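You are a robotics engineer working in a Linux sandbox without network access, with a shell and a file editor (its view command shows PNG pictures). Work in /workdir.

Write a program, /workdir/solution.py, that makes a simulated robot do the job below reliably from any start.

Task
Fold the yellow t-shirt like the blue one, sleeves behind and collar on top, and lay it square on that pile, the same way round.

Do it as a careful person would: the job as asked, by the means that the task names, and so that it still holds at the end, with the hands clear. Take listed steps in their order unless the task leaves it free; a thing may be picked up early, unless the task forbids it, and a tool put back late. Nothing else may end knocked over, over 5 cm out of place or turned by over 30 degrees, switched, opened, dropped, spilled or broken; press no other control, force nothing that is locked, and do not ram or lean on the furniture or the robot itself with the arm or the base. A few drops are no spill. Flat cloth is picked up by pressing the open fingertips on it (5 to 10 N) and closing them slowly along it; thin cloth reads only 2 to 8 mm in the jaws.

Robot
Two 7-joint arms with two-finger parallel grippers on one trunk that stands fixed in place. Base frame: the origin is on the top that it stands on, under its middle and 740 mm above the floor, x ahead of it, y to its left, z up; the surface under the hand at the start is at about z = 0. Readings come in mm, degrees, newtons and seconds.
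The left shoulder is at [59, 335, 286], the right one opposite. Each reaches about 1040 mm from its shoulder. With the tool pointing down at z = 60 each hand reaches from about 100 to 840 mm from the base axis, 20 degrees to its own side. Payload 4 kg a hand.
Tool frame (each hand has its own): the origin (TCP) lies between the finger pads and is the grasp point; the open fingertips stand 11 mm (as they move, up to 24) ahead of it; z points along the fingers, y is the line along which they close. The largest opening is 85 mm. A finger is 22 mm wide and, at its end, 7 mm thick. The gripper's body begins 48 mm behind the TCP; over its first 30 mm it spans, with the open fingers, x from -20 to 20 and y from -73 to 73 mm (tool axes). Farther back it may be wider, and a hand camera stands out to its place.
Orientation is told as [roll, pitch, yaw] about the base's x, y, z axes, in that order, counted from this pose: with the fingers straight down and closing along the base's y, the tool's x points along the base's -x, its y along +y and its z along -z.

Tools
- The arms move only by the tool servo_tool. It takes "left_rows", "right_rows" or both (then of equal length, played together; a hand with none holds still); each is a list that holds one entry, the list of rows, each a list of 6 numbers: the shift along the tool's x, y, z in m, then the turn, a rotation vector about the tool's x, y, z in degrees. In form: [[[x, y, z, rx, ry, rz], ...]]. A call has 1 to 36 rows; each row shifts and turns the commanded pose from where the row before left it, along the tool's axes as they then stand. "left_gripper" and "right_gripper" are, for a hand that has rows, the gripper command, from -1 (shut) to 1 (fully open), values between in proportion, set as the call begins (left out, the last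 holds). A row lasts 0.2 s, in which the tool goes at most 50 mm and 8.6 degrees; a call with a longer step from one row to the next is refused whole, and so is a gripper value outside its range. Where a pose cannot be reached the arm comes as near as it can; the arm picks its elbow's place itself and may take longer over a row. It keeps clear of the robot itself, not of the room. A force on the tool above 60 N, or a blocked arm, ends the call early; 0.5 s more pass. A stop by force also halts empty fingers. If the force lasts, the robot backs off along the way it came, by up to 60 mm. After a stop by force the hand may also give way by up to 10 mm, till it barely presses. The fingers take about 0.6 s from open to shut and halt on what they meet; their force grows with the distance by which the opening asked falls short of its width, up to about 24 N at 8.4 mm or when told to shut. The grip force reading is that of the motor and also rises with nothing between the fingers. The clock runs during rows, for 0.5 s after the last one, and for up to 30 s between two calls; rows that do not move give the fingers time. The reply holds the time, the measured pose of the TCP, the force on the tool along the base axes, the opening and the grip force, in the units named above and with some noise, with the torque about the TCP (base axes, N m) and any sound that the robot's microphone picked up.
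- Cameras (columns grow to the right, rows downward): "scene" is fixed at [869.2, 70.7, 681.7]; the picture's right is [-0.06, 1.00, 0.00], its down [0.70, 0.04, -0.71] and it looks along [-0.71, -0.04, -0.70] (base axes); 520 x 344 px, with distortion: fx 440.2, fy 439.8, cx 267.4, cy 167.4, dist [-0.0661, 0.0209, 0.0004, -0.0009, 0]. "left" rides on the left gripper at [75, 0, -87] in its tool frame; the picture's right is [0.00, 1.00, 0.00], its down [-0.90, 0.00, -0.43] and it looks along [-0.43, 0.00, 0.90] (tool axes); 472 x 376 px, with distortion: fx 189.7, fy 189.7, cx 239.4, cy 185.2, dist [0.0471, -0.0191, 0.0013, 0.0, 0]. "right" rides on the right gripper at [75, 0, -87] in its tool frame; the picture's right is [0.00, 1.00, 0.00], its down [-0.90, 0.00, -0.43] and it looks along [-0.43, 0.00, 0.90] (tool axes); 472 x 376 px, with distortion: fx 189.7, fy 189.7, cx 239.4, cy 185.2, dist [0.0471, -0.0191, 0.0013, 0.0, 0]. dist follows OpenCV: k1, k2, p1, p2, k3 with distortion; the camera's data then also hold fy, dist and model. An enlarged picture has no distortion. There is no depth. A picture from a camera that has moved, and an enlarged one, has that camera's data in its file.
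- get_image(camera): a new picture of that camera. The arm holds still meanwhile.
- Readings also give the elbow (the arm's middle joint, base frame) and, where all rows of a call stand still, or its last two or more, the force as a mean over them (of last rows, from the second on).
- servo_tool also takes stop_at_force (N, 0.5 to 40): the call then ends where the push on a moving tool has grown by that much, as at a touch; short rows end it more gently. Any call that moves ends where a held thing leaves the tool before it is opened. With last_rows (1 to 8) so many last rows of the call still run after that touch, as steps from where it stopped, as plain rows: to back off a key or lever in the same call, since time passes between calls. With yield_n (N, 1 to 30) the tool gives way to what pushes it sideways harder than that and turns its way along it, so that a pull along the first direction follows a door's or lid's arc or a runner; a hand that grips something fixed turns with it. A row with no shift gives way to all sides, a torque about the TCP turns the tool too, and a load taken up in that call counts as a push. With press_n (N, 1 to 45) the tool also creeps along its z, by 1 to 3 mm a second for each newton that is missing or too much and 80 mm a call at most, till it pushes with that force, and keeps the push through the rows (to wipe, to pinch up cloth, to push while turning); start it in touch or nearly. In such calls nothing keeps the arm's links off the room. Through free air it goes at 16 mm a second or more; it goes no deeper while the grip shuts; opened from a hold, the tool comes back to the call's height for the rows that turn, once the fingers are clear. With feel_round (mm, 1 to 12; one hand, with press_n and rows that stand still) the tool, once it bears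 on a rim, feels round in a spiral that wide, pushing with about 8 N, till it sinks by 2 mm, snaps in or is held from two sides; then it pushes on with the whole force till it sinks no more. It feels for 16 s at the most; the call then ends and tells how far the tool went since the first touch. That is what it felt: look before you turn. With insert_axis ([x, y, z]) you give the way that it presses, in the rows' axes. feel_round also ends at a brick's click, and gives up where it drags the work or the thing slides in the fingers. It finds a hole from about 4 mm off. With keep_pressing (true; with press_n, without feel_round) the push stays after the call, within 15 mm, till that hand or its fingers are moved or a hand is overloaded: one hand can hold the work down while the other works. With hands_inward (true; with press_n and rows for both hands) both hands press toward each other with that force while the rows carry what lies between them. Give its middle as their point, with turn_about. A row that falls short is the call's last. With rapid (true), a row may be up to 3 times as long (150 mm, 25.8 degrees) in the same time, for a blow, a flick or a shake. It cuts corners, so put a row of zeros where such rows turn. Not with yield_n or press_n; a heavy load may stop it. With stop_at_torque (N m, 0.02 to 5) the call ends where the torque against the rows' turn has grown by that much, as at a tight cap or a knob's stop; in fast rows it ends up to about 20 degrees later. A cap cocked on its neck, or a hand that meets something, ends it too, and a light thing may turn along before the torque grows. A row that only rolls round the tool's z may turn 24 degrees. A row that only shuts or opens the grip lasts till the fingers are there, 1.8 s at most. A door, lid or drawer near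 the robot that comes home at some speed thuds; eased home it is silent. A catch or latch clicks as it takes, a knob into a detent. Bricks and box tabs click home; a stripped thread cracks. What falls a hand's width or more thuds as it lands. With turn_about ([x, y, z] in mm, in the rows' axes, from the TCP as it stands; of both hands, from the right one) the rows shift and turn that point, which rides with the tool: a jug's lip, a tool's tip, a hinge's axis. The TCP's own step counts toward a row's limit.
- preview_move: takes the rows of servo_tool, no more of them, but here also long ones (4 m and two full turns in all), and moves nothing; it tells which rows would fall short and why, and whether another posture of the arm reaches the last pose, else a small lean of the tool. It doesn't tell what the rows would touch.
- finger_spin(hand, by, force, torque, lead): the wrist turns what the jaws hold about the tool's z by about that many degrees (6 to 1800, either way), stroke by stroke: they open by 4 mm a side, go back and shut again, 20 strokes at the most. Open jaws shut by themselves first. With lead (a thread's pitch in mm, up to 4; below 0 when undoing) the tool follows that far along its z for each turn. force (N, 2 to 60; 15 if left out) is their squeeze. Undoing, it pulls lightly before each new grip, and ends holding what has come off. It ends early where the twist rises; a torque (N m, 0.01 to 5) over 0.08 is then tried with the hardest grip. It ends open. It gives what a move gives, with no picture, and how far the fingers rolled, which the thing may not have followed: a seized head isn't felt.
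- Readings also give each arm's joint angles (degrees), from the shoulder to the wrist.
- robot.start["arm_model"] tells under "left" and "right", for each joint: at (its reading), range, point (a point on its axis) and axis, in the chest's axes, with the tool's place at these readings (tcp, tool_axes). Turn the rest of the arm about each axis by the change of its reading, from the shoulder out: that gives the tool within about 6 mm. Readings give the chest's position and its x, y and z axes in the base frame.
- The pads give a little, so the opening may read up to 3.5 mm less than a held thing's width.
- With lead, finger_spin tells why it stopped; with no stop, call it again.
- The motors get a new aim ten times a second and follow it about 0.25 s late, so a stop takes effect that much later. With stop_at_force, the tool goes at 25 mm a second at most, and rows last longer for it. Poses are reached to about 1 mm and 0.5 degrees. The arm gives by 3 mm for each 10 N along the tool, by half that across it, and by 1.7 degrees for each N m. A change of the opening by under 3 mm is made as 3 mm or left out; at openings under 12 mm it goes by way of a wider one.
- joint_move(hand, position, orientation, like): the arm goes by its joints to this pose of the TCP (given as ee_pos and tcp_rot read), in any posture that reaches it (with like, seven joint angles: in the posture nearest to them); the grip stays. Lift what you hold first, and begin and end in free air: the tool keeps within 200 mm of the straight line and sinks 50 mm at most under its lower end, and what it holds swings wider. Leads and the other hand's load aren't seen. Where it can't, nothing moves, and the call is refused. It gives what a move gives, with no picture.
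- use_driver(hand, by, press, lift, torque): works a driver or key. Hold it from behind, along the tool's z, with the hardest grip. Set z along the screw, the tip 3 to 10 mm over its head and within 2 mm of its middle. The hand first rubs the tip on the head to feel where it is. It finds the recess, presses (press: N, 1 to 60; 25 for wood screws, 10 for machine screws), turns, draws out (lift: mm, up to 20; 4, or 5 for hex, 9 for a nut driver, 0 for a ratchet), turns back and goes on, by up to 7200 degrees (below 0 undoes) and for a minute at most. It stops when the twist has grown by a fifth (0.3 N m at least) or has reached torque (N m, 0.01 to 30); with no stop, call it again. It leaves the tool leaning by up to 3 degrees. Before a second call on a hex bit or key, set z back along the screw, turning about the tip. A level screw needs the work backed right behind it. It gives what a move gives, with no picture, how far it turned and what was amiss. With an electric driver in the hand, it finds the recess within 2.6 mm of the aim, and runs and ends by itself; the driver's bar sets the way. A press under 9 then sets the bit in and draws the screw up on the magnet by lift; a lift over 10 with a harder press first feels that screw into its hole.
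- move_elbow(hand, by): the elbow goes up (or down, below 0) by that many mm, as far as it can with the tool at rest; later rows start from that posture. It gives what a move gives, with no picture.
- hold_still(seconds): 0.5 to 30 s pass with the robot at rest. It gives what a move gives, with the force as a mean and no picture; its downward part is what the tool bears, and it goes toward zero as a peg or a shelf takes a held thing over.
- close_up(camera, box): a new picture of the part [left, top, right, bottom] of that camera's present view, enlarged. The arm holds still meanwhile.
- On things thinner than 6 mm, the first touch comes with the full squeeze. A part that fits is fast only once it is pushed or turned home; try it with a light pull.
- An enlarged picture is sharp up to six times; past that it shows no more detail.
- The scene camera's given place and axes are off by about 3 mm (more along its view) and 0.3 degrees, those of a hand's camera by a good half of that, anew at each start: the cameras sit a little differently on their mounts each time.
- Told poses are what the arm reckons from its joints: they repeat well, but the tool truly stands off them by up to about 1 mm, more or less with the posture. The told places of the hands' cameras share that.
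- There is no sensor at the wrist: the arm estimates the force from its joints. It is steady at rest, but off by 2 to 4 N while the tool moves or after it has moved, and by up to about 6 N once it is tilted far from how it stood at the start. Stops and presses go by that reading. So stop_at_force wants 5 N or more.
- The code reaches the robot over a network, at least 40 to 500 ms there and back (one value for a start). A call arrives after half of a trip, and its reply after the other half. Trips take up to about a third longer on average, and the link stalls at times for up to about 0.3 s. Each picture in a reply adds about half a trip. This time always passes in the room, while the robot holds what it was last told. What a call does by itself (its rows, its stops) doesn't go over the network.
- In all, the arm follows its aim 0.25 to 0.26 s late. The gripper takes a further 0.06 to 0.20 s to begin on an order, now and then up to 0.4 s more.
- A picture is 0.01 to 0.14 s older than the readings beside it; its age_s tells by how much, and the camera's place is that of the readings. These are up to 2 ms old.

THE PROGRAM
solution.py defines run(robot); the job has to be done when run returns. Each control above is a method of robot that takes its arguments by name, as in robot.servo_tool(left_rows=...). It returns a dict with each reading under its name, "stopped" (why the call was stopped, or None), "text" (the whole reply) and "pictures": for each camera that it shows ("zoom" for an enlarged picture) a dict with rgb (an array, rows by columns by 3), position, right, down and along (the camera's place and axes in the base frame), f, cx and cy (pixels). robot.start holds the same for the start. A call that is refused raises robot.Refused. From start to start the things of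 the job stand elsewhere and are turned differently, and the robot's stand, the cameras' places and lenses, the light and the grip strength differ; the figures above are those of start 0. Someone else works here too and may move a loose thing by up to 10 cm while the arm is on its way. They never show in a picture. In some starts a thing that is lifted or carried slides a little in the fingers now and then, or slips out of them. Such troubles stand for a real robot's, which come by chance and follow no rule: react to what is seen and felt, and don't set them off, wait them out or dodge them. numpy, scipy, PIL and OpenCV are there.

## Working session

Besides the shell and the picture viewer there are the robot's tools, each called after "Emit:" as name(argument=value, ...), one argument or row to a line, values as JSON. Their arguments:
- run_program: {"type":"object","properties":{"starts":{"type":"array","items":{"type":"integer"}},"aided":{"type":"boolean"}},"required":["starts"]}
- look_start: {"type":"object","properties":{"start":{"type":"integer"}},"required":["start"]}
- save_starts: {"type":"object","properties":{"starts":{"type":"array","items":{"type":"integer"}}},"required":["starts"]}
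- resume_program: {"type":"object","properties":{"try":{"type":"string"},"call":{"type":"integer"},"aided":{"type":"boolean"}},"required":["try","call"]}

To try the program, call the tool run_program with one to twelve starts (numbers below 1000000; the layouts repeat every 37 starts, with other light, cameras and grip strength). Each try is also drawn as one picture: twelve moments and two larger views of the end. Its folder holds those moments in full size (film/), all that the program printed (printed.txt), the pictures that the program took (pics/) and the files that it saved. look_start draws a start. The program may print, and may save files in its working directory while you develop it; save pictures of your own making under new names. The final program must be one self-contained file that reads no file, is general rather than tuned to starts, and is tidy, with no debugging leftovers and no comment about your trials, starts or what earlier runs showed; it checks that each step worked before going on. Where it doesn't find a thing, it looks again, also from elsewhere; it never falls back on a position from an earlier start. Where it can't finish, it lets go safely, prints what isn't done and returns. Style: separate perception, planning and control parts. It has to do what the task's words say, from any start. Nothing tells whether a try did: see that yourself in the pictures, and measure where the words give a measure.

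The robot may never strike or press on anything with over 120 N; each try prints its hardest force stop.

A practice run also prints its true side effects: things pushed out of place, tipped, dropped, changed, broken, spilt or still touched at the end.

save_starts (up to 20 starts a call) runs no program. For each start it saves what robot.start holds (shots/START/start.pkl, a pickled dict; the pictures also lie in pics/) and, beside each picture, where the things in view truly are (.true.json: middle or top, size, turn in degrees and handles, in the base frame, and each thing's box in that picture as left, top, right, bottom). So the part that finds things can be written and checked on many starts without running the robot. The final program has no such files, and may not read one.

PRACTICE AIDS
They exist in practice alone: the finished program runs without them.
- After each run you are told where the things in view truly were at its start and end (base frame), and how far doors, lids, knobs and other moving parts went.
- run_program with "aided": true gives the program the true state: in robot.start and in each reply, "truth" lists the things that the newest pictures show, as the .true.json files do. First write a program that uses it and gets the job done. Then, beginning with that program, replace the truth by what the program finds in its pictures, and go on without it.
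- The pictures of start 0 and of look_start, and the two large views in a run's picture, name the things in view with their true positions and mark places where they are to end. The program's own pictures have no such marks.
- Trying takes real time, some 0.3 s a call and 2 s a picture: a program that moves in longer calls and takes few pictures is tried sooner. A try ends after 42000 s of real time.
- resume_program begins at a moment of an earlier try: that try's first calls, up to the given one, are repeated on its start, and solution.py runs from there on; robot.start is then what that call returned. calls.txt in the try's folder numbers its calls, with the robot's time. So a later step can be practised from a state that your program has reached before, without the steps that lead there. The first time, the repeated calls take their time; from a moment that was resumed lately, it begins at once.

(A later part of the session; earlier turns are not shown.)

```bash
cd /workdir && cat src/20_arm.py src/40_arms.py
```

```text
# ================================================================ planning: what the arms can do
# A pose is (x, y, z of the fingertips, heading of the hand's camera, lean toward x, lean toward y).

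SHOULDER = {"left": np.array([59.0, 335.0, 286.0]), "right": np.array([59.0, -335.0, 286.0])}
UPPER_ARM, FOREARM, HAND, FINGER = 421.0, 314.0, 310.0, 24.0
JOINT_LOW = np.array([-175, -126, -175, 2, -175, -117, -175.0])
JOINT_HIGH = np.array([175, 126, 175, 145, 175, 117, 175.0])
JOINT_MARGIN = np.array([30, 20, 30, 7, 30, 14, 25.0])
JOINT_SIGN = {"left": np.array([-1, 1, 1, 1, 1, 1, 1.0]), "right": np.array([1, 1, -1, 1, -1, 1, -1.0])}
ELBOW_SWIVELS = np.array([-65, -32, 0, 32, 65.0])
SIDE_LEANS = (-18, 0, 18)
PARK = {"left": np.array([380, 520, 300, 0, 0, 0.0]), "right": np.array([380, -520, 300, 0, 0, 0.0])}
# An arm is a chain of balls from the shoulder to the fingers; the slack covers the model's error.
BALL_RADIUS = np.array([52, 50, 50, 50, 46, 46, 46, 46, 46, 46, 42, 34, 22, 22, 16.0])
BALL_SLACK = np.array([8, 15, 22, 30, 25, 20, 12, 6, 5, 4, 3, 3, 3, 3, 3.0])
FEASIBLE = 9.0  # highest cost of a plan that is carried out
UP = np.array([0, 0, 1.0])


def tool_axes(pose):
    lean = np.radians(pose[..., 4:6])
    angle, toward, heading = length(lean), unit(lean), direction(pose[..., 3])
    share = dot(heading, toward)
    z = np.concatenate([toward * np.sin(angle), -np.cos(angle)], -1)
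    x = np.concatenate([heading + toward * share * (np.cos(angle) - 1), share * np.sin(angle)], -1)
    return x, cross(z, x), z


def azimuth(hand, pose):
    return bearing(pose[..., :2] - SHOULDER[hand][:2])


def elbow_and_wrist(hand, pose, swivel=0.0):
    wrist = pose[..., :3] - tool_axes(pose)[2] * (HAND + FINGER)
    out = unit(wrist - SHOULDER[hand])
    span = np.clip(length(wrist - SHOULDER[hand]), 120, UPPER_ARM + FOREARM - 1)
    up = unit(UP - out * out[..., 2:])
    up = up * np.cos(np.radians(swivel)) + cross(out, up) * np.sin(np.radians(swivel))
    ahead = (UPPER_ARM ** 2 - FOREARM ** 2 + span ** 2) / (2 * span)
    return SHOULDER[hand] + out * ahead + up * np.sqrt(np.maximum(UPPER_ARM ** 2 - ahead ** 2, 0)), wrist


def strain(hand, pose):
    """How far a pose lies outside the arm's easy range of stretch and wrist bend."""
    elbow, wrist = elbow_and_wrist(hand, pose)
    span = length(wrist - SHOULDER[hand])[..., 0]
    bend = np.degrees(np.arccos(np.clip(dot(unit(wrist - elbow), tool_axes(pose)[2])[..., 0], -1, 1)))
    return (np.maximum(span - 712, 0) + np.maximum(280 - span, 0) + 3 * np.maximum(bend - 102, 0)
            + 5 * np.maximum(length(pose[..., 4:6])[..., 0] - 62, 0))


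def lean_into_reach(hand, poses, level):
    """The poses with the least lean added that brings them in reach, and a cost for each.

    Poses marked level only lean about the line of closing, so that both fingers meet the table.
    """
    outward, heading = unit(poses[:, :2] - SHOULDER[hand][:2]), direction(poses[:, 3])
    toward = np.where(level[:, None], heading * np.where(dot(heading, outward) < 0, -1, 1), outward)
    leans = np.arange(-40, 61, 2.0)
    options = np.repeat(poses[:, None], len(leans), 1)
    options[..., 4:6] += toward[:, None] * leans[:, None]
    strains = strain(hand, options)
    rows, best = np.arange(len(poses)), np.argmin(strains + 0.1 * abs(leans), -1)
    poses = options[rows, best]
    return poses, 0.3 * strains[rows, best] + np.where(level, length(poses[:, 4:])[:, 0] / 20, leans[best] / 32) ** 2


def joints_for(hand, pose, swivel=0.0):
    def turn(a, b, axis):
        return np.degrees(np.arctan2(dot(cross(a, b), axis), dot(a, b)))

    elbow, wrist = elbow_and_wrist(hand, pose, swivel)
    _, y, z = tool_axes(pose)
    upper, fore = unit(elbow - SHOULDER[hand]), unit(wrist - elbow)
    axis4, axis2, axis6 = unit(cross(upper, fore)), unit(cross(UP, upper)), unit(cross(fore, z))
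    axis2 = axis2 * np.where(dot(axis2, axis4) < 0, -1, 1)
    axis6 = axis6 * np.where(dot(axis6, axis4) < -0.3, -1, 1)
    return np.concatenate([turn(np.array([0, 1.0, 0]), axis2, UP), turn(UP, upper, axis2), turn(axis2, axis4, upper),
                           turn(upper, fore, axis4), turn(axis4, axis6, fore), turn(fore, z, axis6),
                           turn(axis6, -y, z)], -1)


def forward(hand, joints):
    """Fingertip point, tool axes, and a point and the axis of each joint."""
    cos, sin = np.cos(np.radians(joints))[..., None], np.sin(np.radians(joints))[..., None]
    x, y, z = (np.zeros(joints.shape[:-1] + (3,)) + axis for axis in np.eye(3))
    point, points, axes = x * 0 + SHOULDER[hand], [], []
    for i in range(7):
        point = point + z * {3: UPPER_ARM, 5: FOREARM}.get(i, 0)
        points.append(point)
        axes.append(y if i % 2 else z)
        c, s = cos[..., i, :], sin[..., i, :]
        if i % 2:
            z, x = z * c + x * s, x * c - z * s
        else:
            x, y = x * c + y * s, y * c - x * s
    return point + z * (HAND + FINGER), (-x, -y, z), np.stack(points, -2), np.stack(axes, -2)


def follow(hand, joints, poses):
    """The joint angles along the poses when the arm follows them with the least joint motion."""
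    course = []
    for pose in np.moveaxis(poses, -2, 0):
        goal = tool_axes(pose)
        for _ in range(2):
            tip, tool, points, axes = forward(hand, joints)
            error = np.concatenate([(pose[..., :3] - tip) / 1000, sum(map(cross, tool, goal)) / 2], -1)
            effect = np.concatenate([cross(axes, (tip[..., None, :] - points) / 1000), axes], -1)
            damped = np.swapaxes(effect, -1, -2) @ effect + 1e-4 * np.eye(6)
            joints = joints + np.degrees(effect @ np.linalg.solve(damped, error[..., None]))[..., 0]
        course.append(joints)
    return np.stack(course, -2)


def balls(hand, joints):
    tip, (x, y, z), points, _ = forward(hand, joints)
    shoulder, elbow, wrist = SHOULDER[hand], points[..., 3, :], points[..., 5, :]
    quarters = (0.25, 0.5, 0.75, 1)
    return np.stack([shoulder + (elbow - shoulder) * q for q in quarters] + [elbow + (wrist - elbow) * q for q in quarters]
                    + [wrist + z * 80, wrist + z * 150, wrist + z * 215, tip - z * 125 + x * 75,
                       tip - z * 75 + y * 40, tip - z * 75 - y * 40, tip - z * 20], -2)


def crowding(gap, wanted):
    return 4 * np.maximum(1 - gap / wanted, 0) ** 2 + 0.3 * np.maximum(-gap, 0)


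def room_cost(arm):
    """How close an arm comes to the trunk, the arms' feet and the table."""
    cost = crowding(length(arm[..., :2])[..., 0] - BALL_RADIUS - 25, BALL_SLACK + 15).max(-1)
    for shoulder in SHOULDER.values():
        offset = arm[..., 8:, :] - shoulder
        offset[..., 2] = np.maximum(offset[..., 2] - 20, 0)
        cost = cost + crowding(length(offset)[..., 0] - BALL_RADIUS[8:] - 50, 20).max(-1)
    return cost + crowding(arm[..., :14, 2] - BALL_RADIUS[:14] * 0.8, np.repeat([120, 8], 7)).max(-1)


def pair_cost(arm, other):
    """How close two arms come to each other."""
    gap = length(arm[..., :, None, :] - other[..., None, :, :])[..., 0] - BALL_RADIUS[:, None] - BALL_RADIUS
    return crowding(gap, BALL_SLACK[:, None] + BALL_SLACK + 8).max((-1, -2))


def joint_cost(joints):
    return crowding(np.minimum(joints - JOINT_LOW, JOINT_HIGH - joints), JOINT_MARGIN).max(-1)


@dataclass
class Plan:
    """Poses for each hand that takes part, and the joint angles to begin with."""
    cost: float
    poses: dict
    joints: dict


def postures(hand, track, level, steps, joints=None):
    """The ways for one arm to follow a track: poses, first joint angles, balls and costs at each step."""
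    free = joints is None
    swivels = ELBOW_SWIVELS if free else np.zeros(1)
    poses, costs = [], []
    for side_lean in SIDE_LEANS if free else (0,):
        leaning = track.copy()
        leaning[:, 4:] += direction(track[:, 3]) * side_lean
        leaning, cost = lean_into_reach(hand, leaning, level)
        for flip in (0, 180) if free else (0,):
            turned = leaning + (0, 0, 0, flip, 0, 0)
            twist = turned[:, 3] - np.unwrap(azimuth(hand, turned), period=360)
            turned[:, 3] -= 360 * np.round((twist.max() + twist.min()) / 720) * free
            poses += [turned] * len(swivels)
            costs += list((cost.max() + cost.mean()) / 2 + (swivels / 90) ** 2 + (side_lean / 40) ** 2)
    poses = np.array(poses)
    before = np.minimum(steps.astype(int), len(track) - 2)
    share = (steps - before)[:, None]
    first = joints_for(hand, poses[:, 0], np.resize(swivels, len(poses))[:, None]) if free else joints[None]
    course = follow(hand, first, poses[:, before] * (1 - share) + poses[:, before + 1] * share)
    arm = balls(hand, course)
    jumps = abs(np.diff(course, axis=1, prepend=course[:, :1])).max(-1)
    cost = (room_cost(arm) + joint_cost(course) + 0.5 * crowding(abs(course[..., 5]), 15)
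            + 0.1 * np.maximum(jumps - 25, 0) + np.array(costs)[:, None])
    return poses, course[:, 0], arm, np.nan_to_num(cost, nan=1e6)


def plan_tracks(tracks, level, joints=None):
    """The best hands and postures for one or two tracks of poses.

    With joints, a dict by hand in the order of the tracks, the arms go on from where they are.
    """
    strides = np.diff(tracks, axis=1)
    counts = np.maximum(length(strides[..., :3]) / 80, length(strides[..., 3:]) / 18).max(0)[:, 0].astype(int) + 1
    steps = np.concatenate([[0]] + [i + np.arange(1, n + 1) / n for i, n in enumerate(counts)])
    orders = [tuple(joints)] if joints else [HANDS, HANDS[::-1]] if len(tracks) == 2 else [("left",), ("right",)]

    def crossing(hands):
        return sum(length(track[:, :2] - SHOULDER[hand][:2]).mean() for hand, track in zip(hands, tracks))

    best = Plan(np.inf, {}, {})
    for hands in sorted(orders, key=crossing):
        if len(hands) == 2 and crossing(hands) > min(map(crossing, orders)) + 0.8 * distance(*tracks[:, 0, :2]):
            continue
        ways = [postures(hand, track, level, steps, joints and joints[hand]) for hand, track in zip(hands, tracks)]
        alone = ways[0][3] if len(hands) == 1 else ways[0][3][:, None] + ways[1][3]
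        ranking = np.argsort(alone.max(-1), axis=None)[:360]
        for batch in np.array_split(ranking, len(ranking) // 20 + 1):
            picks = np.unravel_index(batch, alone.shape[:-1])
            cost = alone[picks]
            if cost[0].max() > best.cost:
                break
            if len(hands) == 2:
                cost = cost + pair_cost(ways[0][2][picks[0]], ways[1][2][picks[1]])
            i = np.nanargmin(cost.max(-1))
            if cost[i].max() < best.cost:
                best = Plan(float(cost[i].max()), {h: way[0][pick[i]] for h, way, pick in zip(hands, ways, picks)},
                            {h: way[1][pick[i]] for h, way, pick in zip(hands, ways, picks)})
    return best


def viewpoints(target, away):
    """Hands and poses, the best first, that see the target point from above and from so far away."""
    found = []
    for hand in HANDS:
        outward = unit(target[:2] - SHOULDER[hand][:2])
        twist, lean, side = (a.ravel() for a in np.meshgrid((-90, -45, 0, 45, 90), np.arange(-30, 46, 3), (-12, 0, 12)))
        poses = np.zeros((len(lean), 6))
        poses[:, 3] = bearing(outward) + twist
        poses[:, 4:] = outward * lean[:, None] + left_of(outward) * side[:, None]
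        x, _, z = tool_axes(poses)
        sight = unit(z - 0.1 * x)
        poses[:, :3] = target - sight * away - x * 75 + z * (87 + FINGER)
        joints = joints_for(hand, poses)
        arm = balls(hand, joints)
        other = HANDS[hand == "left"]
        cost = (np.degrees(np.arccos(-sight[:, 2])) / 6 + abs(twist) / 90 + 0.3 * strain(hand, poses) + room_cost(arm)
                + joint_cost(joints) + pair_cost(arm, balls(other, joints_for(other, PARK[other]))))
        found.append((np.nanmin(cost) + distance(target[:2], SHOULDER[hand][:2]) / 150, hand, poses[np.nanargmin(cost)]))
    return [(hand, pose) for _, hand, pose in sorted(found, key=lambda entry: entry[0])]


# ================================================================ control: the arms

TOOL_AT_REST = np.diag([-1.0, 1.0, -1.0])


class Stuck(Exception):
    """A move that could not be made."""


def tool_frame(pose):
    """The TCP's place and the tool's rotation matrix."""
    axes = np.stack(tool_axes(pose), -1)
    return pose[:3] - axes[:, 2] * FINGER, axes


class Arms:
    """Moves the hands by poses and keeps the last readings."""

    def __init__(self, robot):
        self.robot, self.reply = robot, robot.start
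        self.aim = {hand: self.pose(hand) for hand in HANDS}

    def call(self, tool, **arguments):
        self.reply = getattr(self.robot, tool)(**arguments)
        return self.reply["stopped"]

    def joints(self, hand):
        return np.array(self.reply[hand + "_joint angles"]) * JOINT_SIGN[hand]

    def width(self, hand):
        return self.reply[hand + "_width"]

    def force(self, hand):
        return np.array(self.reply[hand + "_ft_force"])

    def pose(self, hand, heading=0.0):
        """The measured pose, its heading counted within half a turn of the given one."""
        axes = Rotation.from_euler("xyz", self.reply[hand + "_tcp_rot"], degrees=True).as_matrix() @ TOOL_AT_REST
        lean = unit(axes[:2, 2]) * np.degrees(np.arccos(np.clip(-axes[2, 2], -1, 1)))
        upright = Rotation.from_rotvec([-lean[1], lean[0], 0], degrees=True).apply(axes[:, 0])
        tip = np.array(self.reply[hand + "_ee_pos"]) + axes[:, 2] * FINGER
        return np.array([*tip, nearest_turn(bearing(upright), heading), *lean])

    def glide(self, poses, stride=45.0, opening=None, **options):
        """Lead the hands together through their poses, by at most stride per row. Tells what stopped them."""
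        hands = list(poses)
        corners = np.array([[self.aim[hand], *poses[hand]] for hand in hands])
        legs = np.diff(corners, axis=1)
        turn = 7.0 if options else 13.0
        counts = np.maximum(length(legs[..., :3]) / stride, length(legs[..., 3:]) / turn).max(0)[:, 0]
        course = np.concatenate([corners[:, :1]] + [
            corners[:, i, None] + legs[:, i, None] * (np.arange(1, n + 1) / n)[:, None]
            for i, n in enumerate(np.maximum(np.ceil(counts), 1).astype(int))], 1)
        for first in range(0, course.shape[1] - 1, 36):
            arguments = dict(options) or {"rapid": True}
            for hand, part in zip(hands, course[:, first:first + 37]):
                frames = [tool_frame(pose) for pose in part]
                arguments[hand + "_rows"] = [[
                    [*(axes.T @ (next_place - place) / 1000).tolist(),
                     *Rotation.from_matrix(axes.T @ next_axes).as_rotvec(degrees=True).tolist()]
                    for (place, axes), (next_place, next_axes) in zip(frames, frames[1:])]]
                if opening is not None:
                    arguments[hand + "_gripper"] = opening / 42.5 - 1
            stopped = self.call("servo_tool", **arguments)
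            for hand, part in zip(hands, course[:, first:first + 37]):
                measured = self.pose(hand, part[-1, 3])
                astray = distance(measured[:3], part[-1, :3]) > 12
                stopped = stopped or ("fell short" if astray and not options else None)
                self.aim[hand] = measured if stopped or "press_n" in options else part[-1]
            if stopped:
                return stopped
        return None

    def swing(self, hand, pose, joints):
        """Move one arm by its joints. Tells whether it arrived."""
        place, axes = tool_frame(pose)
        if abs(joints - self.joints(hand)).max() > 8 or distance(self.aim[hand][:3], pose[:3]) > 3:
            orientation = Rotation.from_matrix(axes @ TOOL_AT_REST).as_euler("xyz", degrees=True)
            try:
                self.call("joint_move", hand=hand, position=place.tolist(), orientation=orientation.tolist(),
                          like=(joints * JOINT_SIGN[hand]).tolist())
            except self.robot.Refused:
                return False
            self.aim[hand] = self.pose(hand)
        self.aim[hand][3] = nearest_turn(self.aim[hand][3], pose[3])
        return distance(self.aim[hand][:3], pose[:3]) < 10

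    def travel(self, poses, joints=()):
        """Bring the hands to their poses one after the other; a hand without one is parked."""
        poses = {**PARK, **poses}
        goal = {hand: joints[hand] if hand in joints else joints_for(hand, poses[hand]) for hand in HANDS}
        share = np.linspace(0, 1, 12)[1:, None]
        swept = {hand: balls(hand, self.joints(hand) * (1 - share) + goal[hand] * share) for hand in HANDS}

        def risk(order):
            one, other = order
            return max(pair_cost(swept[one], balls(other, self.joints(other))).max(),
                       pair_cost(swept[other], balls(one, goal[one])).max())

        order = min((HANDS, HANDS[::-1]), key=risk)
        if risk(order) < 3 and all(self.swing(hand, poses[hand], goal[hand]) for hand in order):
            return
        for hands in (order, order[::-1]):
            for hand in (*hands, hands[0]):
                self.swing(hand, PARK[hand], joints_for(hand, PARK[hand]))
            if all(self.swing(hand, poses[hand], goal[hand]) for hand in hands):
                return
        raise Stuck("the arms found no way to their next places")

    def picture(self, camera):
        picture = self.robot.get_image(camera=camera)["pictures"][camera]
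        return picture if camera == "scene" else dict(picture, free_rows=0.545 * len(picture["rgb"]))

    def close_up(self, hand, points):
        """An enlarged picture, by the hand's camera, of the part that holds these points."""
        whole = self.picture(hand)
        size = np.array(whole["rgb"].shape[1::-1])
        pixels = np.clip(np.stack(project(whole, points), -1), 0, size)
        extent = size * np.clip((np.ptp(pixels, axis=0) / size).max(), 0.2, 1)
        corner = np.clip((pixels.min(0) + pixels.max(0) - extent) / 2, 0, size - extent)
        box = [int(v) for v in (*corner, *(corner + extent))]
        part = self.robot.close_up(camera=hand, box=box)["pictures"]["zoom"]
        rows = len(part["rgb"])
        return dict(part, free_rows=min(rows, (whole["free_rows"] - corner[1]) / extent[1] * rows))

    def look_down(self, centre, radius, height=0.0, choice=0):
        """An enlarged picture of a disc from above; choice 1 takes it with the second best hand."""
        hand, pose = viewpoints(np.array([*centre, height]), max(2.15 * radius, 430))[choice]
        self.travel({hand: pose})
        return self.close_up(hand, at_height(centre + radius * direction(np.arange(0, 360, 20)), height))
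```

```bash
cd /workdir && cat src/30_moves.py
```

```text
# ================================================================ planning: moves with the cloth

HOVER = 170.0  # height above a pinch from which the hands come down


@dataclass
class Move:
    """Pinch the cloth at the first poses of the tracks, carry it along them and let go at the last."""
    tracks: np.ndarray  # hand, step, pose
    stride: float = 45.0  # longest step in one row
    opening: float = 34.0  # of the fingers before the pinch
    sweep: np.ndarray = None  # stroke of the opening fingers that wipes the cloth off them

    def plan(self, joints=None):
        """The plan's poses are: hover, near, pinch, the tracks' others, and five that let go and leave."""
        tracks = []
        for track in self.tracks:
            end = track[-1]
            if self.sweep is None:
                leave = [end - np.r_[tool_axes(end)[2] * back, 0, 0, 0] for back in (1, 3, 6, 25, 55)]
            else:
                leave = [end + np.r_[self.sweep * share, rise, 0, 0, 0]
                         for share, rise in ((0, -1), (0.05, -2), (0.4, -3), (1, -3), (1.1, 25))]
            above = np.r_[leave[-1][:2], end[2] + HOVER, end[3], end[4:] / 2]
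            approach = [] if joints else [track[0] + (0, 0, rise, 0, 0, 0) for rise in (HOVER, 30)]
            tracks.append([*approach, *track, *leave, above])
        level = np.zeros(len(tracks[0]), bool)
        level[1:3] = not joints
        level[-7:-1] = self.sweep is not None
        return plan_tracks(np.array(tracks), level, joints)


def grip(centre, angle, half, height, lean=0.0):
    """Two hands side by side, or one for half = 0, closing along the angle and leaning back against it."""
    along, across = direction(angle), left_of(direction(angle))
    splay = 0.25 * max(110 - half, 0)
    return [[*(centre + across * side * half), height, angle + 90, *(-along * lean - across * side * splay)]
            for side in ((1, -1) if half else (0,))]


def tracks_of(grips):
    return np.swapaxes(np.array(grips, float), 0, 1)


def swing_over(start, start_angle, end, end_angle, half, height, lean=0.0):
    """Grips that carry hanging cloth from one place to another, turning it where the arms have most room."""
    turn = end_angle - start_angle
    pull = min(abs(turn) / 120 + 0.2, 0.8)
    via = (start + end) / 2 * (1 - pull) + np.array([390.0, 0]) * pull
    return [grip((1 - t) ** 2 * start + 2 * t * (1 - t) * (2 * via - (start + end) / 2) + t * t * end,
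                 start_angle + turn * t, half, height, lean * t) for t in (0.25, 0.5, 0.75, 1)]


def drape(frame, angle, half, hang):
    """Grips that lay cloth hanging so far down from the frame's origin along its v."""
    steps = ((-7, 17), (18, -28), (0.59 * hang, -0.51 * hang), (hang, 8 - hang))
    return [grip(frame.world((0, v)), angle, half, hang + rise) for v, rise in steps]


HEM_HALF = BODY_WIDTH / 2 - 9


def hem_lay(corners, inward, frame, turn_over):
    """Lift the shirt by its hem corners and lay it out in the frame, turned over or not."""
    centre, angle = corners.mean(0), bearing(inward)
    half = distance(*corners) / 2 - 6
    end_angle = nearest_turn(frame.angle + (0 if turn_over else 180), angle)
    lifted = centre + inward * 110
    grips = [grip(centre + inward * 4, angle, half, 0), grip(centre + inward * 38, angle, min(half, HEM_HALF), 100),
             grip(lifted, angle, HEM_HALF, 330),
             *swing_over(lifted, angle, frame.world((0, -7)), end_angle, HEM_HALF, BODY_LENGTH + 27)[:-1],
             *drape(frame, end_angle, HEM_HALF, BODY_LENGTH)]
    return Move(tracks_of(grips), stride=55, sweep=frame.v * 30)


def side_fold(frame, side, sleeve=(222, 110), corner=(148, 427)):
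    """Fold one side over on to the back, by its sleeve and its hem corner, given as (distance from the middle, v)."""
    outward = frame.u * side
    tracks = []
    for (u, v), crease in ((sleeve, FOLDED_WIDTH / 2 + 4), (corner, FOLDED_WIDTH / 2 + 1)):
        radius = u - crease - 4.5
        turns = np.radians([0, 25, 50, 75, 100, 125, 145, 165, 180])
        tracks.append([[*frame.world((side * (u - radius * (1 - np.cos(turn))), v)),
                        0.85 * radius * np.sin(turn) + 16 * turn / np.pi, bearing(outward) + 90,
                        *(outward * 30 * (turn / np.pi) ** 1.5)] for turn in turns])
    return Move(np.array(tracks))


def half_fold(frame, middle_u=0.0, half=78.0, hem=BODY_LENGTH + 5):
    """Fold the hem up to the collar."""
    start, end = hem - 6, 2 * (FOLDED_LENGTH + 13) - hem + 22
    radius = (start - end) / 2
    return Move(tracks_of([
        grip(frame.world((middle_u * (1 - turn / np.pi), start - radius * (1 - np.cos(turn)))), frame.angle + 180, half,
             0.7 * radius * np.sin(turn) + 24 * turn / np.pi, 30 * (turn / np.pi) ** 1.5)
        for turn in np.radians(np.arange(0, 181, 20))]), stride=48)


def carry(frame, pile, half=70.0, fold=FOLDED_LENGTH, touch=-15, hang_lean=0, end_lean=45):
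    """Lift the folded shirt by its fold, turn it over its collar end and lay it on the pile, collar first."""
    angle = frame.angle + 180
    end_angle = nearest_turn(pile.angle, angle)
    collar_end = pile.moved(0, -FOLDED_LENGTH / 2)
    lifted, start = frame.world((0, fold - 150)), collar_end.world((0, touch))
    grips = [grip(frame.world((0, fold - back)), angle, half, height) for back, height in ((12, 1), (25, 60), (90, 180), (150, 270))]
    grips += swing_over(lifted, angle, start, end_angle, half, PILE_HEIGHT + 250, hang_lean)
    grips += [grip(collar_end.world((0, v)), end_angle, half, PILE_HEIGHT + height, hang_lean + (end_lean - hang_lean) * share)
              for v, height, share in ((touch + 2, 205, 0), (35, 188, 0.1), (112, 125, 0.4), (168, 60, 0.8), (196, 16, 1))]
    return Move(tracks_of(grips), stride=40, opening=40)


def best_carry(frame, pile, *grasp):
    """The carry, with its plan, in the manner that suits the arms."""
    best = None
    for extra, *manner in ((0, -15, 0, 45), (0.5, 5, 35, 45), (1, -15, 0, 20), (2, 15, 30, 25), (3, -15, -20, 0)):
        if best is None or extra + 2 < best[2].cost + best[0]:
            move = carry(frame, pile, *(grasp or (70.0, FOLDED_LENGTH)), *manner)
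            plan = move.plan()
            if best is None or extra + plan.cost < best[0] + best[2].cost:
                best = extra, move, plan
    return best


class Workplace:
    """The table and the pile on it: where there is room for the shirt."""

    def __init__(self, table, pile):
        self.table, self.pile = table, pile
        self.grid = grid = Grid((350, 0), 850, 4.0)
        things = grid.fill(pile.world(FOLDED_CORNERS * 1.08))
        for foot, radius in FEET:
            things |= length(grid.points - foot)[..., 0] < radius
        self.to_edge, self.to_things = self.depth(grid.fill(table)), self.depth(~things)
        spots = np.concatenate([grid.points[::4, ::4], np.zeros(grid.points[::4, ::4].shape[:2] + (4,))], -1)
        self.coarse = Grid((350, 0), 850, 16.0)
        self.effort = [np.minimum(strain(hand, spots) / 25, 6) ** 1.5 for hand in HANDS]

    def depth(self, mask):
        inside, outside = (cv2.distanceTransform(m.astype(np.uint8), cv2.DIST_L2, 5) for m in (mask, ~mask))
        return (inside - outside) * self.grid.cell

    def cloth_cost(self, points):
        """For cloth that only has to lie there; the last but one axis counts the points."""
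        return (crowding(self.grid.read(self.to_edge, points).min(-1) + 20, 45)
                + crowding(self.grid.read(self.to_things, points).min(-1) + 5, 30))

    def pinch_cost(self, points):
        """For cloth that has to be pinched there."""
        return (crowding(self.grid.read(self.to_edge, points).min(-1) - 15, 35)
                + crowding(self.grid.read(self.to_things, points).min(-1) - 22, 30))

    def reach_cost(self, one, other):
        """A quick guess of how hard two hands reach these places."""
        left, right = self.effort
        read = self.coarse.read
        return np.minimum(read(left, one) + read(right, other), read(left, other) + read(right, one))

    def frames(self, lying, pinched, pairs, count, extra=None):
        """Frames, with their costs, in which a pattern has room; the best, and not too much alike."""
        x, y, angle = (a.ravel() for a in np.meshgrid(np.arange(150, 700, 12.0), np.arange(-420, 421, 12.0),
                                                      np.arange(0, 360, 5.0)))
        centres = np.stack([x, y], -1)
        roomy = np.minimum(self.grid.read(self.to_edge, centres), self.grid.read(self.to_things, centres)) > 90
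        centres, angle = centres[roomy], angle[roomy]
        v = direction(angle)
        origins = centres - v * lying[:, 1].mean()

        def place(uv):
            return origins[:, None] + left_of(v)[:, None] * uv[:, :1] + v[:, None] * uv[:, 1:]

        room = self.cloth_cost(place(lying)) + self.pinch_cost(place(pinched))
        cost = room + sum(self.reach_cost(*np.moveaxis(place(pair), 1, 0)) for pair in pairs) / len(pairs)
        if extra:
            cost = cost + extra(origins, angle)
        found = []
        while len(found) < count and cost.min() < 60:
            i = cost.argmin()
            found.append((Frame(origins[i], angle[i]), room[i]))
            cost[length(centres - centres[i])[:, 0] / 50 + abs((angle - angle[i] + 180) % 360 - 180) / 18 < 1] = np.inf
        return found


def dense(polygon, spacing=35):
    """Points all round a polygon."""
    return np.vstack([np.linspace(a, b, int(distance(a, b) / spacing) + 1, endpoint=False)
                      for a, b in zip(polygon, np.roll(polygon, -1, 0))])


def mirrored(points):
    return np.vstack([points, np.array(points) * (-1, 1)]).astype(float)


def folding_cost(frame, pile, limit=np.inf):
    """The summed cost of all moves that follow once the shirt lies face down in the frame."""
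    total = 0.0
    for move in (half_fold(frame), side_fold(frame, 1), side_fold(frame, -1)):
        total += move.plan().cost ** 2 / 4
        if total > limit:
            return total + 50
    extra, _, plan = best_carry(frame, pile)
    return total + min(extra + plan.cost ** 2 / 4, 40)


def folding_frames(workplace):
    """Frames in which the flat shirt can be folded and carried to the pile, with their costs, the best first."""
    pinched = mirrored([(222, 110), (148, 427)])
    pairs = [pinched[:2], pinched[2:], mirrored([(78, 437)]), mirrored([(70, 210)]), mirrored([(78, 40)])]

    def against_pile(_, angle):
        return np.maximum(abs((angle - 180 + 180) % 360 - 180) - 100, 0) / 10

    rated = []
    for frame, room in workplace.frames(dense(PATTERN), pinched, pairs, 40, against_pile):
        limit = min([cost for _, cost in rated], default=np.inf) + 12
        if room < limit:
            lay = Move(tracks_of(drape(frame, frame.angle, HEM_HALF, BODY_LENGTH)), sweep=frame.v * 30)
            cost = room + folding_cost(frame, workplace.pile, limit - room)
            rated.append((frame, cost))
    return sorted(rated, key=lambda entry: entry[1])
```

```bash
cd /workdir && cat dev/g2.py; echo -----; cat dev/tail.py; echo -----; cat dev/mk.sh; echo ----; cat dev/t_plan.py; echo ----; cat dev/fake.py; echo; cat dev/mklay.py
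```

```text
def perform(a,move,mid=None):
    plan=move.plan(); P=plan.poses; log('cost',plan.cost)
    a.travel({h:p[0] for h,p in P.items()},plan.joints)
    a.glide({h:p[1:2] for h,p in P.items()},70,move.opening); a.glide({h:p[2:3] for h,p in P.items()},15)
    r=max(0,(move.opening-34)/6)
    a.glide({h:[p[2]+(0,0,dz,0,0,0) for dz in(-.5+r/2,-1+r,-.5+r,r,.5+r)] for h,p in P.items()},opening=0,rapid=False)
    if mid: a.glide({h:p[3:mid] for h,p in P.items()},move.stride); a.picture('scene'); a.robot.close_up(camera='scene',box=[200,20,520,232])
    a.glide({h:p[(mid or 3):-6] for h,p in P.items()},move.stride)
    a.glide({h:p[-6:] for h,p in P.items()},75,30)
def run(robot):
    a=Arms(robot); a.call('hold_still',seconds=.5); a.aim={h:a.pose(h) for h in HANDS}
    c=np.array([526,-29.]); s=see_shirt(a.look_down(c,180,20),c,180,15); F,size=fit_rectangle(s.outline)
    if F.v[0]>0: F=F.moved(0,0,180)
    log(F,size); F=F.moved(0,-size[1]/2); pile=Frame(np.array([540,350.]),-26)
    perform(a,carry(F,pile,0,size[1]),9)
    p=a.look_down(pile.origin,180,60); keep('e',p)
    a.travel(dict(left=lean_into_reach('left',np.array([[400,150,130,50,*(direction(50)*50)]]),np.array([False]))[0][0])); robot.close_up(camera='left',box=[100,30,380,253])
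-----


# ---------------- development only: logging and recording
import time as _t, pickle as _pk
_LOG=open('log.txt','w',buffering=1)
def log(*a): print(*a,file=_LOG)
_np=[0]
def _thing(truth,n): return next((t for t in truth or [] if n in t['name']),None)
class _Spy:
    def __init__(s,r): s._r=r; s.n=0; s.start=r.start; s.Refused=r.Refused; s.truth=r.start.get('truth')
    def __getattr__(s,name):
        f=getattr(s._r,name)
        def g(**k):
            t=_t.time()
            try: o=f(**k)
            except s.Refused as e: log('  REFUSED',name,k.get('hand'),str(e)[:160]); raise
            s.n+=1
            if o.get('truth'): s.truth=o['truth']
            if name in('get_image','close_up'):
                y=_thing(o.get('truth'),'yellow'); b=_thing(o.get('truth'),'blue')
                if name=='get_image': log('#',s.n,'pic',k['camera'],y and {q:y[q] for q in('top_z','lies_open','own_corners','neck')},b and (b['centre'],b['yaw']))
            elif 'left_ee_pos' in o:
                hs=[h for h in HANDS if h+'_rows' in k or k.get('hand')==h]
                log('#',s.n,name[:5],'%.0fs'%(_t.time()-t),'t',o['clock'],'STOP '+str(o['stopped'])[:60] if o['stopped'] else '',*[f"{h[0]}{np.round(o[h+'_ee_pos']).astype(int).tolist()} F{o[h+'_ft_force']} w{o[h+'_width']}" for h in hs])
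            return o
        return g
def keep(name,obj):
    _np[0]+=1; _pk.dump(obj,open('k%02d_%s.pkl'%(_np[0],name),'wb'))
_run=run
def run(robot):
    global SPY
    SPY=_Spy(robot); t=_t.time()
    try: _run(SPY)
    finally: log('END real %.0f s'%(_t.time()-t))
-----
#!/bin/bash
# mk.sh [extra files...]: dev build
cd /workdir; cat src/*.py "$@" dev/tail.py > solution.py
----
import sys,pickle,time
exec(''.join(open('src/'+f).read() for f in('00_head.py','10_see.py','20_arm.py','30_moves.py')))
LL=pickle.load(open('tmp/layouts.pkl','rb')); tiles=[]
for n in map(int,sys.argv[1:]):
    L=LL[n]; W=Workplace(L['table'],Frame(*L['pile'])); t=time.time(); R=folding_frames(W); t=time.time()-t
    im=np.zeros((260,200,3),'u1'); c=lambda q:np.round((np.asarray(q)-(-100,-650))/5).astype(int)
    cv2.fillPoly(im,[c(L['table'])],(60,60,60)); cv2.fillPoly(im,[c(W.pile.world(FOLDED_CORNERS))],(200,100,0))
    for f,r in FEET: cv2.circle(im,tuple(c(f).tolist()),r//5,(255,255,255),-1)
    for (F,cost),col in list(zip(R,((0,255,255),(0,120,0))))[::-1]: cv2.polylines(im,[c(F.world(PATTERN))],True,col,1)
    F=R[0][0]; pinched = mirrored([(222, 110), (148, 427)])
    print(n,'%.0fs'%t,[round(float(c),1) for _,c in R[:4]],F.origin.round(),F.angle,'room %.1f %.1f'%(W.cloth_cost(F.world(dense(PATTERN))),W.pinch_cost(F.world(pinched))),[round(m.plan().cost,1) for m in(side_fold(F,1),side_fold(F,-1),half_fold(F))],[(b[0],round(b[2].cost,1)) for b in [best_carry(F,W.pile)]],flush=True)
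    cv2.putText(im,str(n),(2,14),0,.5,(255,255,255)); tiles.append(im)
while len(tiles)%9: tiles.append(tiles[0]*0)
cv2.imwrite('tmp/m%s.jpg'%sys.argv[1],np.vstack([np.hstack(tiles[i:i+9]) for i in range(0,len(tiles),9)]))
----
"""dry run: a robot that only tracks poses and replays pictures"""
import sys,pickle,numpy as np
from scipy.spatial.transform import Rotation as Rot
class Fake:
    class Refused(Exception): pass
    def __init__(s,start):
        s.start=start; R0=np.diag([-1.,1,-1]); s.R0=R0; s.t=0
        s.p={h:np.array(start[h+'_ee_pos'],float) for h in('left','right')}; s.R={h:Rot.from_euler('xyz',start[h+'_tcp_rot'],degrees=True).as_matrix()@R0 for h in s.p}
    def out(s):
        o=dict(s.start); o['text']=''; o['clock']=round(s.t,1)
        for h in s.p: o[h+'_ee_pos']=s.p[h].round(1).tolist(); o[h+'_tcp_rot']=Rot.from_matrix(s.R[h]@s.R0).as_euler('xyz',degrees=True).tolist()
        return o
    def servo_tool(s,**k):
        m=3 if k.get('rapid') else 1
        for h in s.p:
            for r in k.get(h+'_rows',[[]])[0]:
                assert np.linalg.norm(r[:3])<=.05*m and np.linalg.norm(r[3:])<=8.6*m,r
                s.p[h]=s.p[h]+s.R[h]@r[:3]*1000; s.R[h]=s.R[h]@Rot.from_rotvec(r[3:],degrees=True).as_matrix()
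        s.t+=.8+.2*len(k.get('left_rows',k.get('right_rows'))[0])
        return s.out()
    def hold_still(s,seconds): return s.out()
    def joint_move(s,hand,position,orientation,like):
        s.p[hand]=np.array(position); s.R[hand]=Rot.from_euler('xyz',orientation,degrees=True).as_matrix()@s.R0; s.start[hand+'_joint angles']=like; s.t+=3; return s.out()

import sys,pickle,glob,json
exec(open('src/00_head.py').read()+open('src/10_see.py').read())
out={}
for d in sorted(glob.glob('runs/01[012]_start*')):
    n=int(d.split('start')[1])%37; P=pickle.load(open(d+'/P.pkl','rb'))[:2]
    for p in P: p['free_rows']=205
    th=[t for f in glob.glob(f'shots/{n}/pics/*.true.json') for t in json.load(open(f))['things']]
    b=next((t for t in th if 'blue' in t['name']),None) or {2:dict(centre=[285,308],yaw=75),4:dict(centre=[-119,492],yaw=146),26:dict(centre=[346,322],yaw=96)}[n]
    y=next(t for t in th if 'yellow' in t['name'])
    F=Frame(np.array(b['centre'][:2],float),b['yaw']-90.)
    out[n]=dict(table=find_table(P,F.world(FOLDED_CORNERS)),pile=(F.origin,F.angle),heap=y)
H=pickle.load(open(glob.glob('runs/016_start1110/k*_heap.pkl')[0],'rb')); s=see_shirt(H['p'],(473,36),190); a,b=np.array(out[0]['heap']['own_corners'])[2:,:2]
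uv=Frame(a,bearing(b-a)).local(s.outline)
for n,L in out.items():
    a,b=np.array(L['heap']['own_corners'])[2:,:2]; L['outline']=Frame(a,bearing(b-a)).world(uv)
pickle.dump(out,open('tmp/layouts.pkl','wb'))
print({n:(len(L['table']),int(L['pile'][1])) for n,L in out.items()})
```

```bash
cd /workdir && cat dev/f1.py; echo ------; cat dev/g1.py; ls runs
```

```text
def run(robot):
    b=Bot(robot)
    V={1251:(0,8,40,84,'two',40,45),683:(1,8,40,75,'one',40,45),912:(2,14,20,84,'two',55,20),810:(3,4,55,84,'two',34,30)}[key(robot)]
    hm,ins,sl,hu,fin,cw,cl=V; _print(V)
    b.go(dict(left=[422,180,200,90,0,-8],right=[488,-100,200,-90,0,8]),rapid=True,grip=G(34))
    T=dict(left=([422,131],2,90,(0,-8)),right=([488,-57],1,-90,(0,8)))
    b.go({h:Q(h,t[0],t[1]+35,*t[2:]) for h,t in T.items()},dict({h:Q(h,t[0],t[1]+1.5,*t[2:]) for h,t in T.items()},step=15),rapid=True)
    b.go({h:b.cmd[h] for h in T},grip=G(0),press_n=7)
    b.go(b.both(dz=100),dict(left=[420,215,420,90,0,-20],right=[420,-215,420,-90,0,20],step=80),
         dict(left=[620,160,380,90,0,-15],right=[620,-310,380,-90,0,15],step=60),dict(left=[600,160,310,90,0,-15],right=[600,-310,310,-90,0,15],step=60),
         dict(left=[340,160,35,90,0,-10],right=[340,-310,35,-90,-5,5],step=48),rapid=True)
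    b.go(b.both(n=2),b.both(dz=150,step=60),rapid=True,grip=G(30))
    t=Y(b,b.pic('scene')) or Y(b,b.pic('left'))
    c=np.array(t['own_corners'][:2])[:,:2]; m=c.mean(0); n=perp(unit(c[0]-c[1])); n*=np.sign(n@(t['centre'][:2]-m)); a=near(ang(n),180)
    si,hi,rot,hl=[(6,4,0,0),(6,12,90,0),(4,0,0,0),(4,8,45,0)][hm]
    half=np.linalg.norm(c[0]-c[1])/2-si; hh=156-max(si,10 if rot else 7)
    Pf=np.array([260,-40.]); d=dirv(180)
    K=[held(m+n*hi,a,half,0),held(m+n*38,a,min(half,hh),100),held(np.array([560,-40.]),180,hh,460),held(Pf-d*445,180,hh,455),held(Pf-d*420,180,hh,410),held(Pf-d*180,180,hh,215),held(Pf,180,hh,8,hl)]
    P=tracks(K); P[0][:,3]-=rot; P[1][:,3]+=rot
    act(b,'hem',P,step=55,sweep=d*30)
    C=(455,-40)
    t,o=look(b,C,'b')
    c=np.array(t['own_corners'][:2])[:,:2]; v=unit(c.mean(0)-t['neck'][:2]); u=perp(v)
    O=c.mean(0); ov=(o-O)@v; ou=(o-O)@u; k=(ov<-40)&(ov>-220); O=O+u*(ou[k].max()+ou[k].min())/2+v*ov.min()
    for sg in(1,-1):
        ou=(o-O)@u*sg; ov=(o-O)@v; U=u*sg; ae=92
        S=o[np.argmax(ou-0.36*ov-999*(ov>230))]; S=S-U*(ins+4)+v*8
        Hc=o[np.argmax(ou+ov)]; Hc=Hc-U*(ins-2)-v*11
        def arc(p,ae):
            u0=(p-O)@U; u1=2*ae-u0+9; R=(u0-u1)/2
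            return np.array([pose(p,0,ang(U)+90)]+[pose(p-U*R*(1-np.cos(f)),np.sin(f)*R*.85+f/np.pi*16,ang(U)+90,U*sl*(f/np.pi)**1.5) for f in np.radians([25,50,75,100,125,145,165,180])])
        print('sleeve',(S-O)@U,(S-O)@v,'hem',(Hc-O)@U,(Hc-O)@v)
        act(b,'side',[arc(S,ae),arc(Hc,ae-5)],step=45,rel=24)
        if sg==1: t,o=look(b,C,'c1')
    t,o=look(b,C,'c')
    ou=(o-O)@u; ov=(o-O)@v; k=ov>ov.max()-50; u0=(ou[k].max()+ou[k].min())/2; half=(ou[k].max()-ou[k].min())/2-(94-hu)
    vh=np.median(ov[(ov>ov.max()-25)&(abs(ou-u0)<half)]); v0=ov.min(); print('strip',u0,half,vh,v0)
    p=vh-6; e=2*(v0+229)-p+16; R=(p-e)/2; a=ang(-v)
    K=[held(O+u*u0+v*p,a,half,0)]+[held(O+u*u0*(1-f/np.pi)+v*(p-R*(1-np.cos(f))),a,half,np.sin(f)*R*.7+f/np.pi*24,sl*(f/np.pi)**1.5) for f in np.radians([20,40,60,80,100,120,140,160,180])]
    act(b,'half',tracks(K),step=48,rel=24)
    t,o=look(b,(520,-40),'d')
    ou=(o-O)@u; ov=(o-O)@v; k=ov>ov.max()-50; u0=(ou[k].max()+ou[k].min())/2; half=(ou[k].max()-ou[k].min())/2-20 if fin=='two' else 0
    vf=np.median(ov[(ov>ov.max()-20)&(abs(ou-u0)<70)]); print('pack',u0,half,vf,ov.min())
    yaw=np.radians(64); pv=np.array([np.sin(yaw),-np.cos(yaw)]); PO=np.array([540,350])-pv*114; pa=near(ang(pv),a); F=O+u*u0+v*vf; z=42
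    K=[held(F-v*(cw/2-8),a,half,1),held(F-v*25,a,half,60),held(F-v*90,a,half,180),held(F-v*190,a,half,280),held((F-v*190+PO)/2,(a+pa)/2,half,300),held(PO-pv*30,pa,half,z+245)]
    K+=[held(PO+pv*s,pa,half,z+H,l*cl) for s,H,l in[(-25,205,0),(40,190,0.1),(125,125,.4),(185,60,.8),(213,16,1)]]
    act(b,'carry',tracks(K),w=cw,step=40,rel=30,mid=6)
    look(b,(520,350),'e'); b.pic('scene')
    travel(b,dict(left=reach('left',pose([400,150],130,50,dirv(50)*50))[0])); b.zoom('left',[100,30,380,253])
------

def run(robot):
    a=Arms(robot)
    a.travel({h:np.array([310,s*170,540,0,20,0.]) for h,s in zip(HANDS,(1,-1))})
    P=[a.picture(h) for h in HANDS]; T=robot.truth
    Z=[a.close_up(h,np.array([[100,-500,0],[100,500,0],[700,-500,0],[700,500,0.]])) for h in HANDS[:1]]
    keep('survey',dict(P=P,Z=Z,S=robot.start['pictures']['scene']))
    y=_thing(T,'yellow') or _thing(robot.start['truth'],'yellow')
    p=a.look_down(np.array(y['centre'][:2]),190); keep('heap',dict(p=p,truth=robot.truth))
    b=_thing(robot.truth,'blue') or _thing(T,'blue') or _thing(robot.start['truth'],'blue') or dict(centre=[-140,510])
    p=a.look_down(np.array(b['centre'][:2],float),190,42); keep('pile',dict(p=p,truth=robot.truth))
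002_start1
004_start0
005_start0
007_start111
007_start222
007_start37
008_start111
008_start148
008_start185
008_start222
008_start259
008_start296
008_start333
008_start37
008_start370
008_start74
009_start37
010_start481
010_start482
010_start483
010_start484
010_start485
010_start486
010_start487
010_start488
010_start489
010_start490
010_start491
010_start492
011_start493
011_start494
011_start495
011_start496
011_start497
011_start498
011_start499
011_start500
011_start501
011_start502
011_start503
011_start504
012_start505
012_start506
012_start507
012_start508
012_start509
012_start510
012_start511
012_start512
012_start513
012_start515
012_start516
012_start517
013_start111
013_start148
013_start37
013_start74
014_start37
015_start111
015_start148
015_start37
015_start74
016_start1110
016_start1111
016_start1112
016_start1113
016_start1114
016_start1115
016_start1117
016_start1120
016_start1124
016_start1129
016_start1142
016_start1145
017_start37
```

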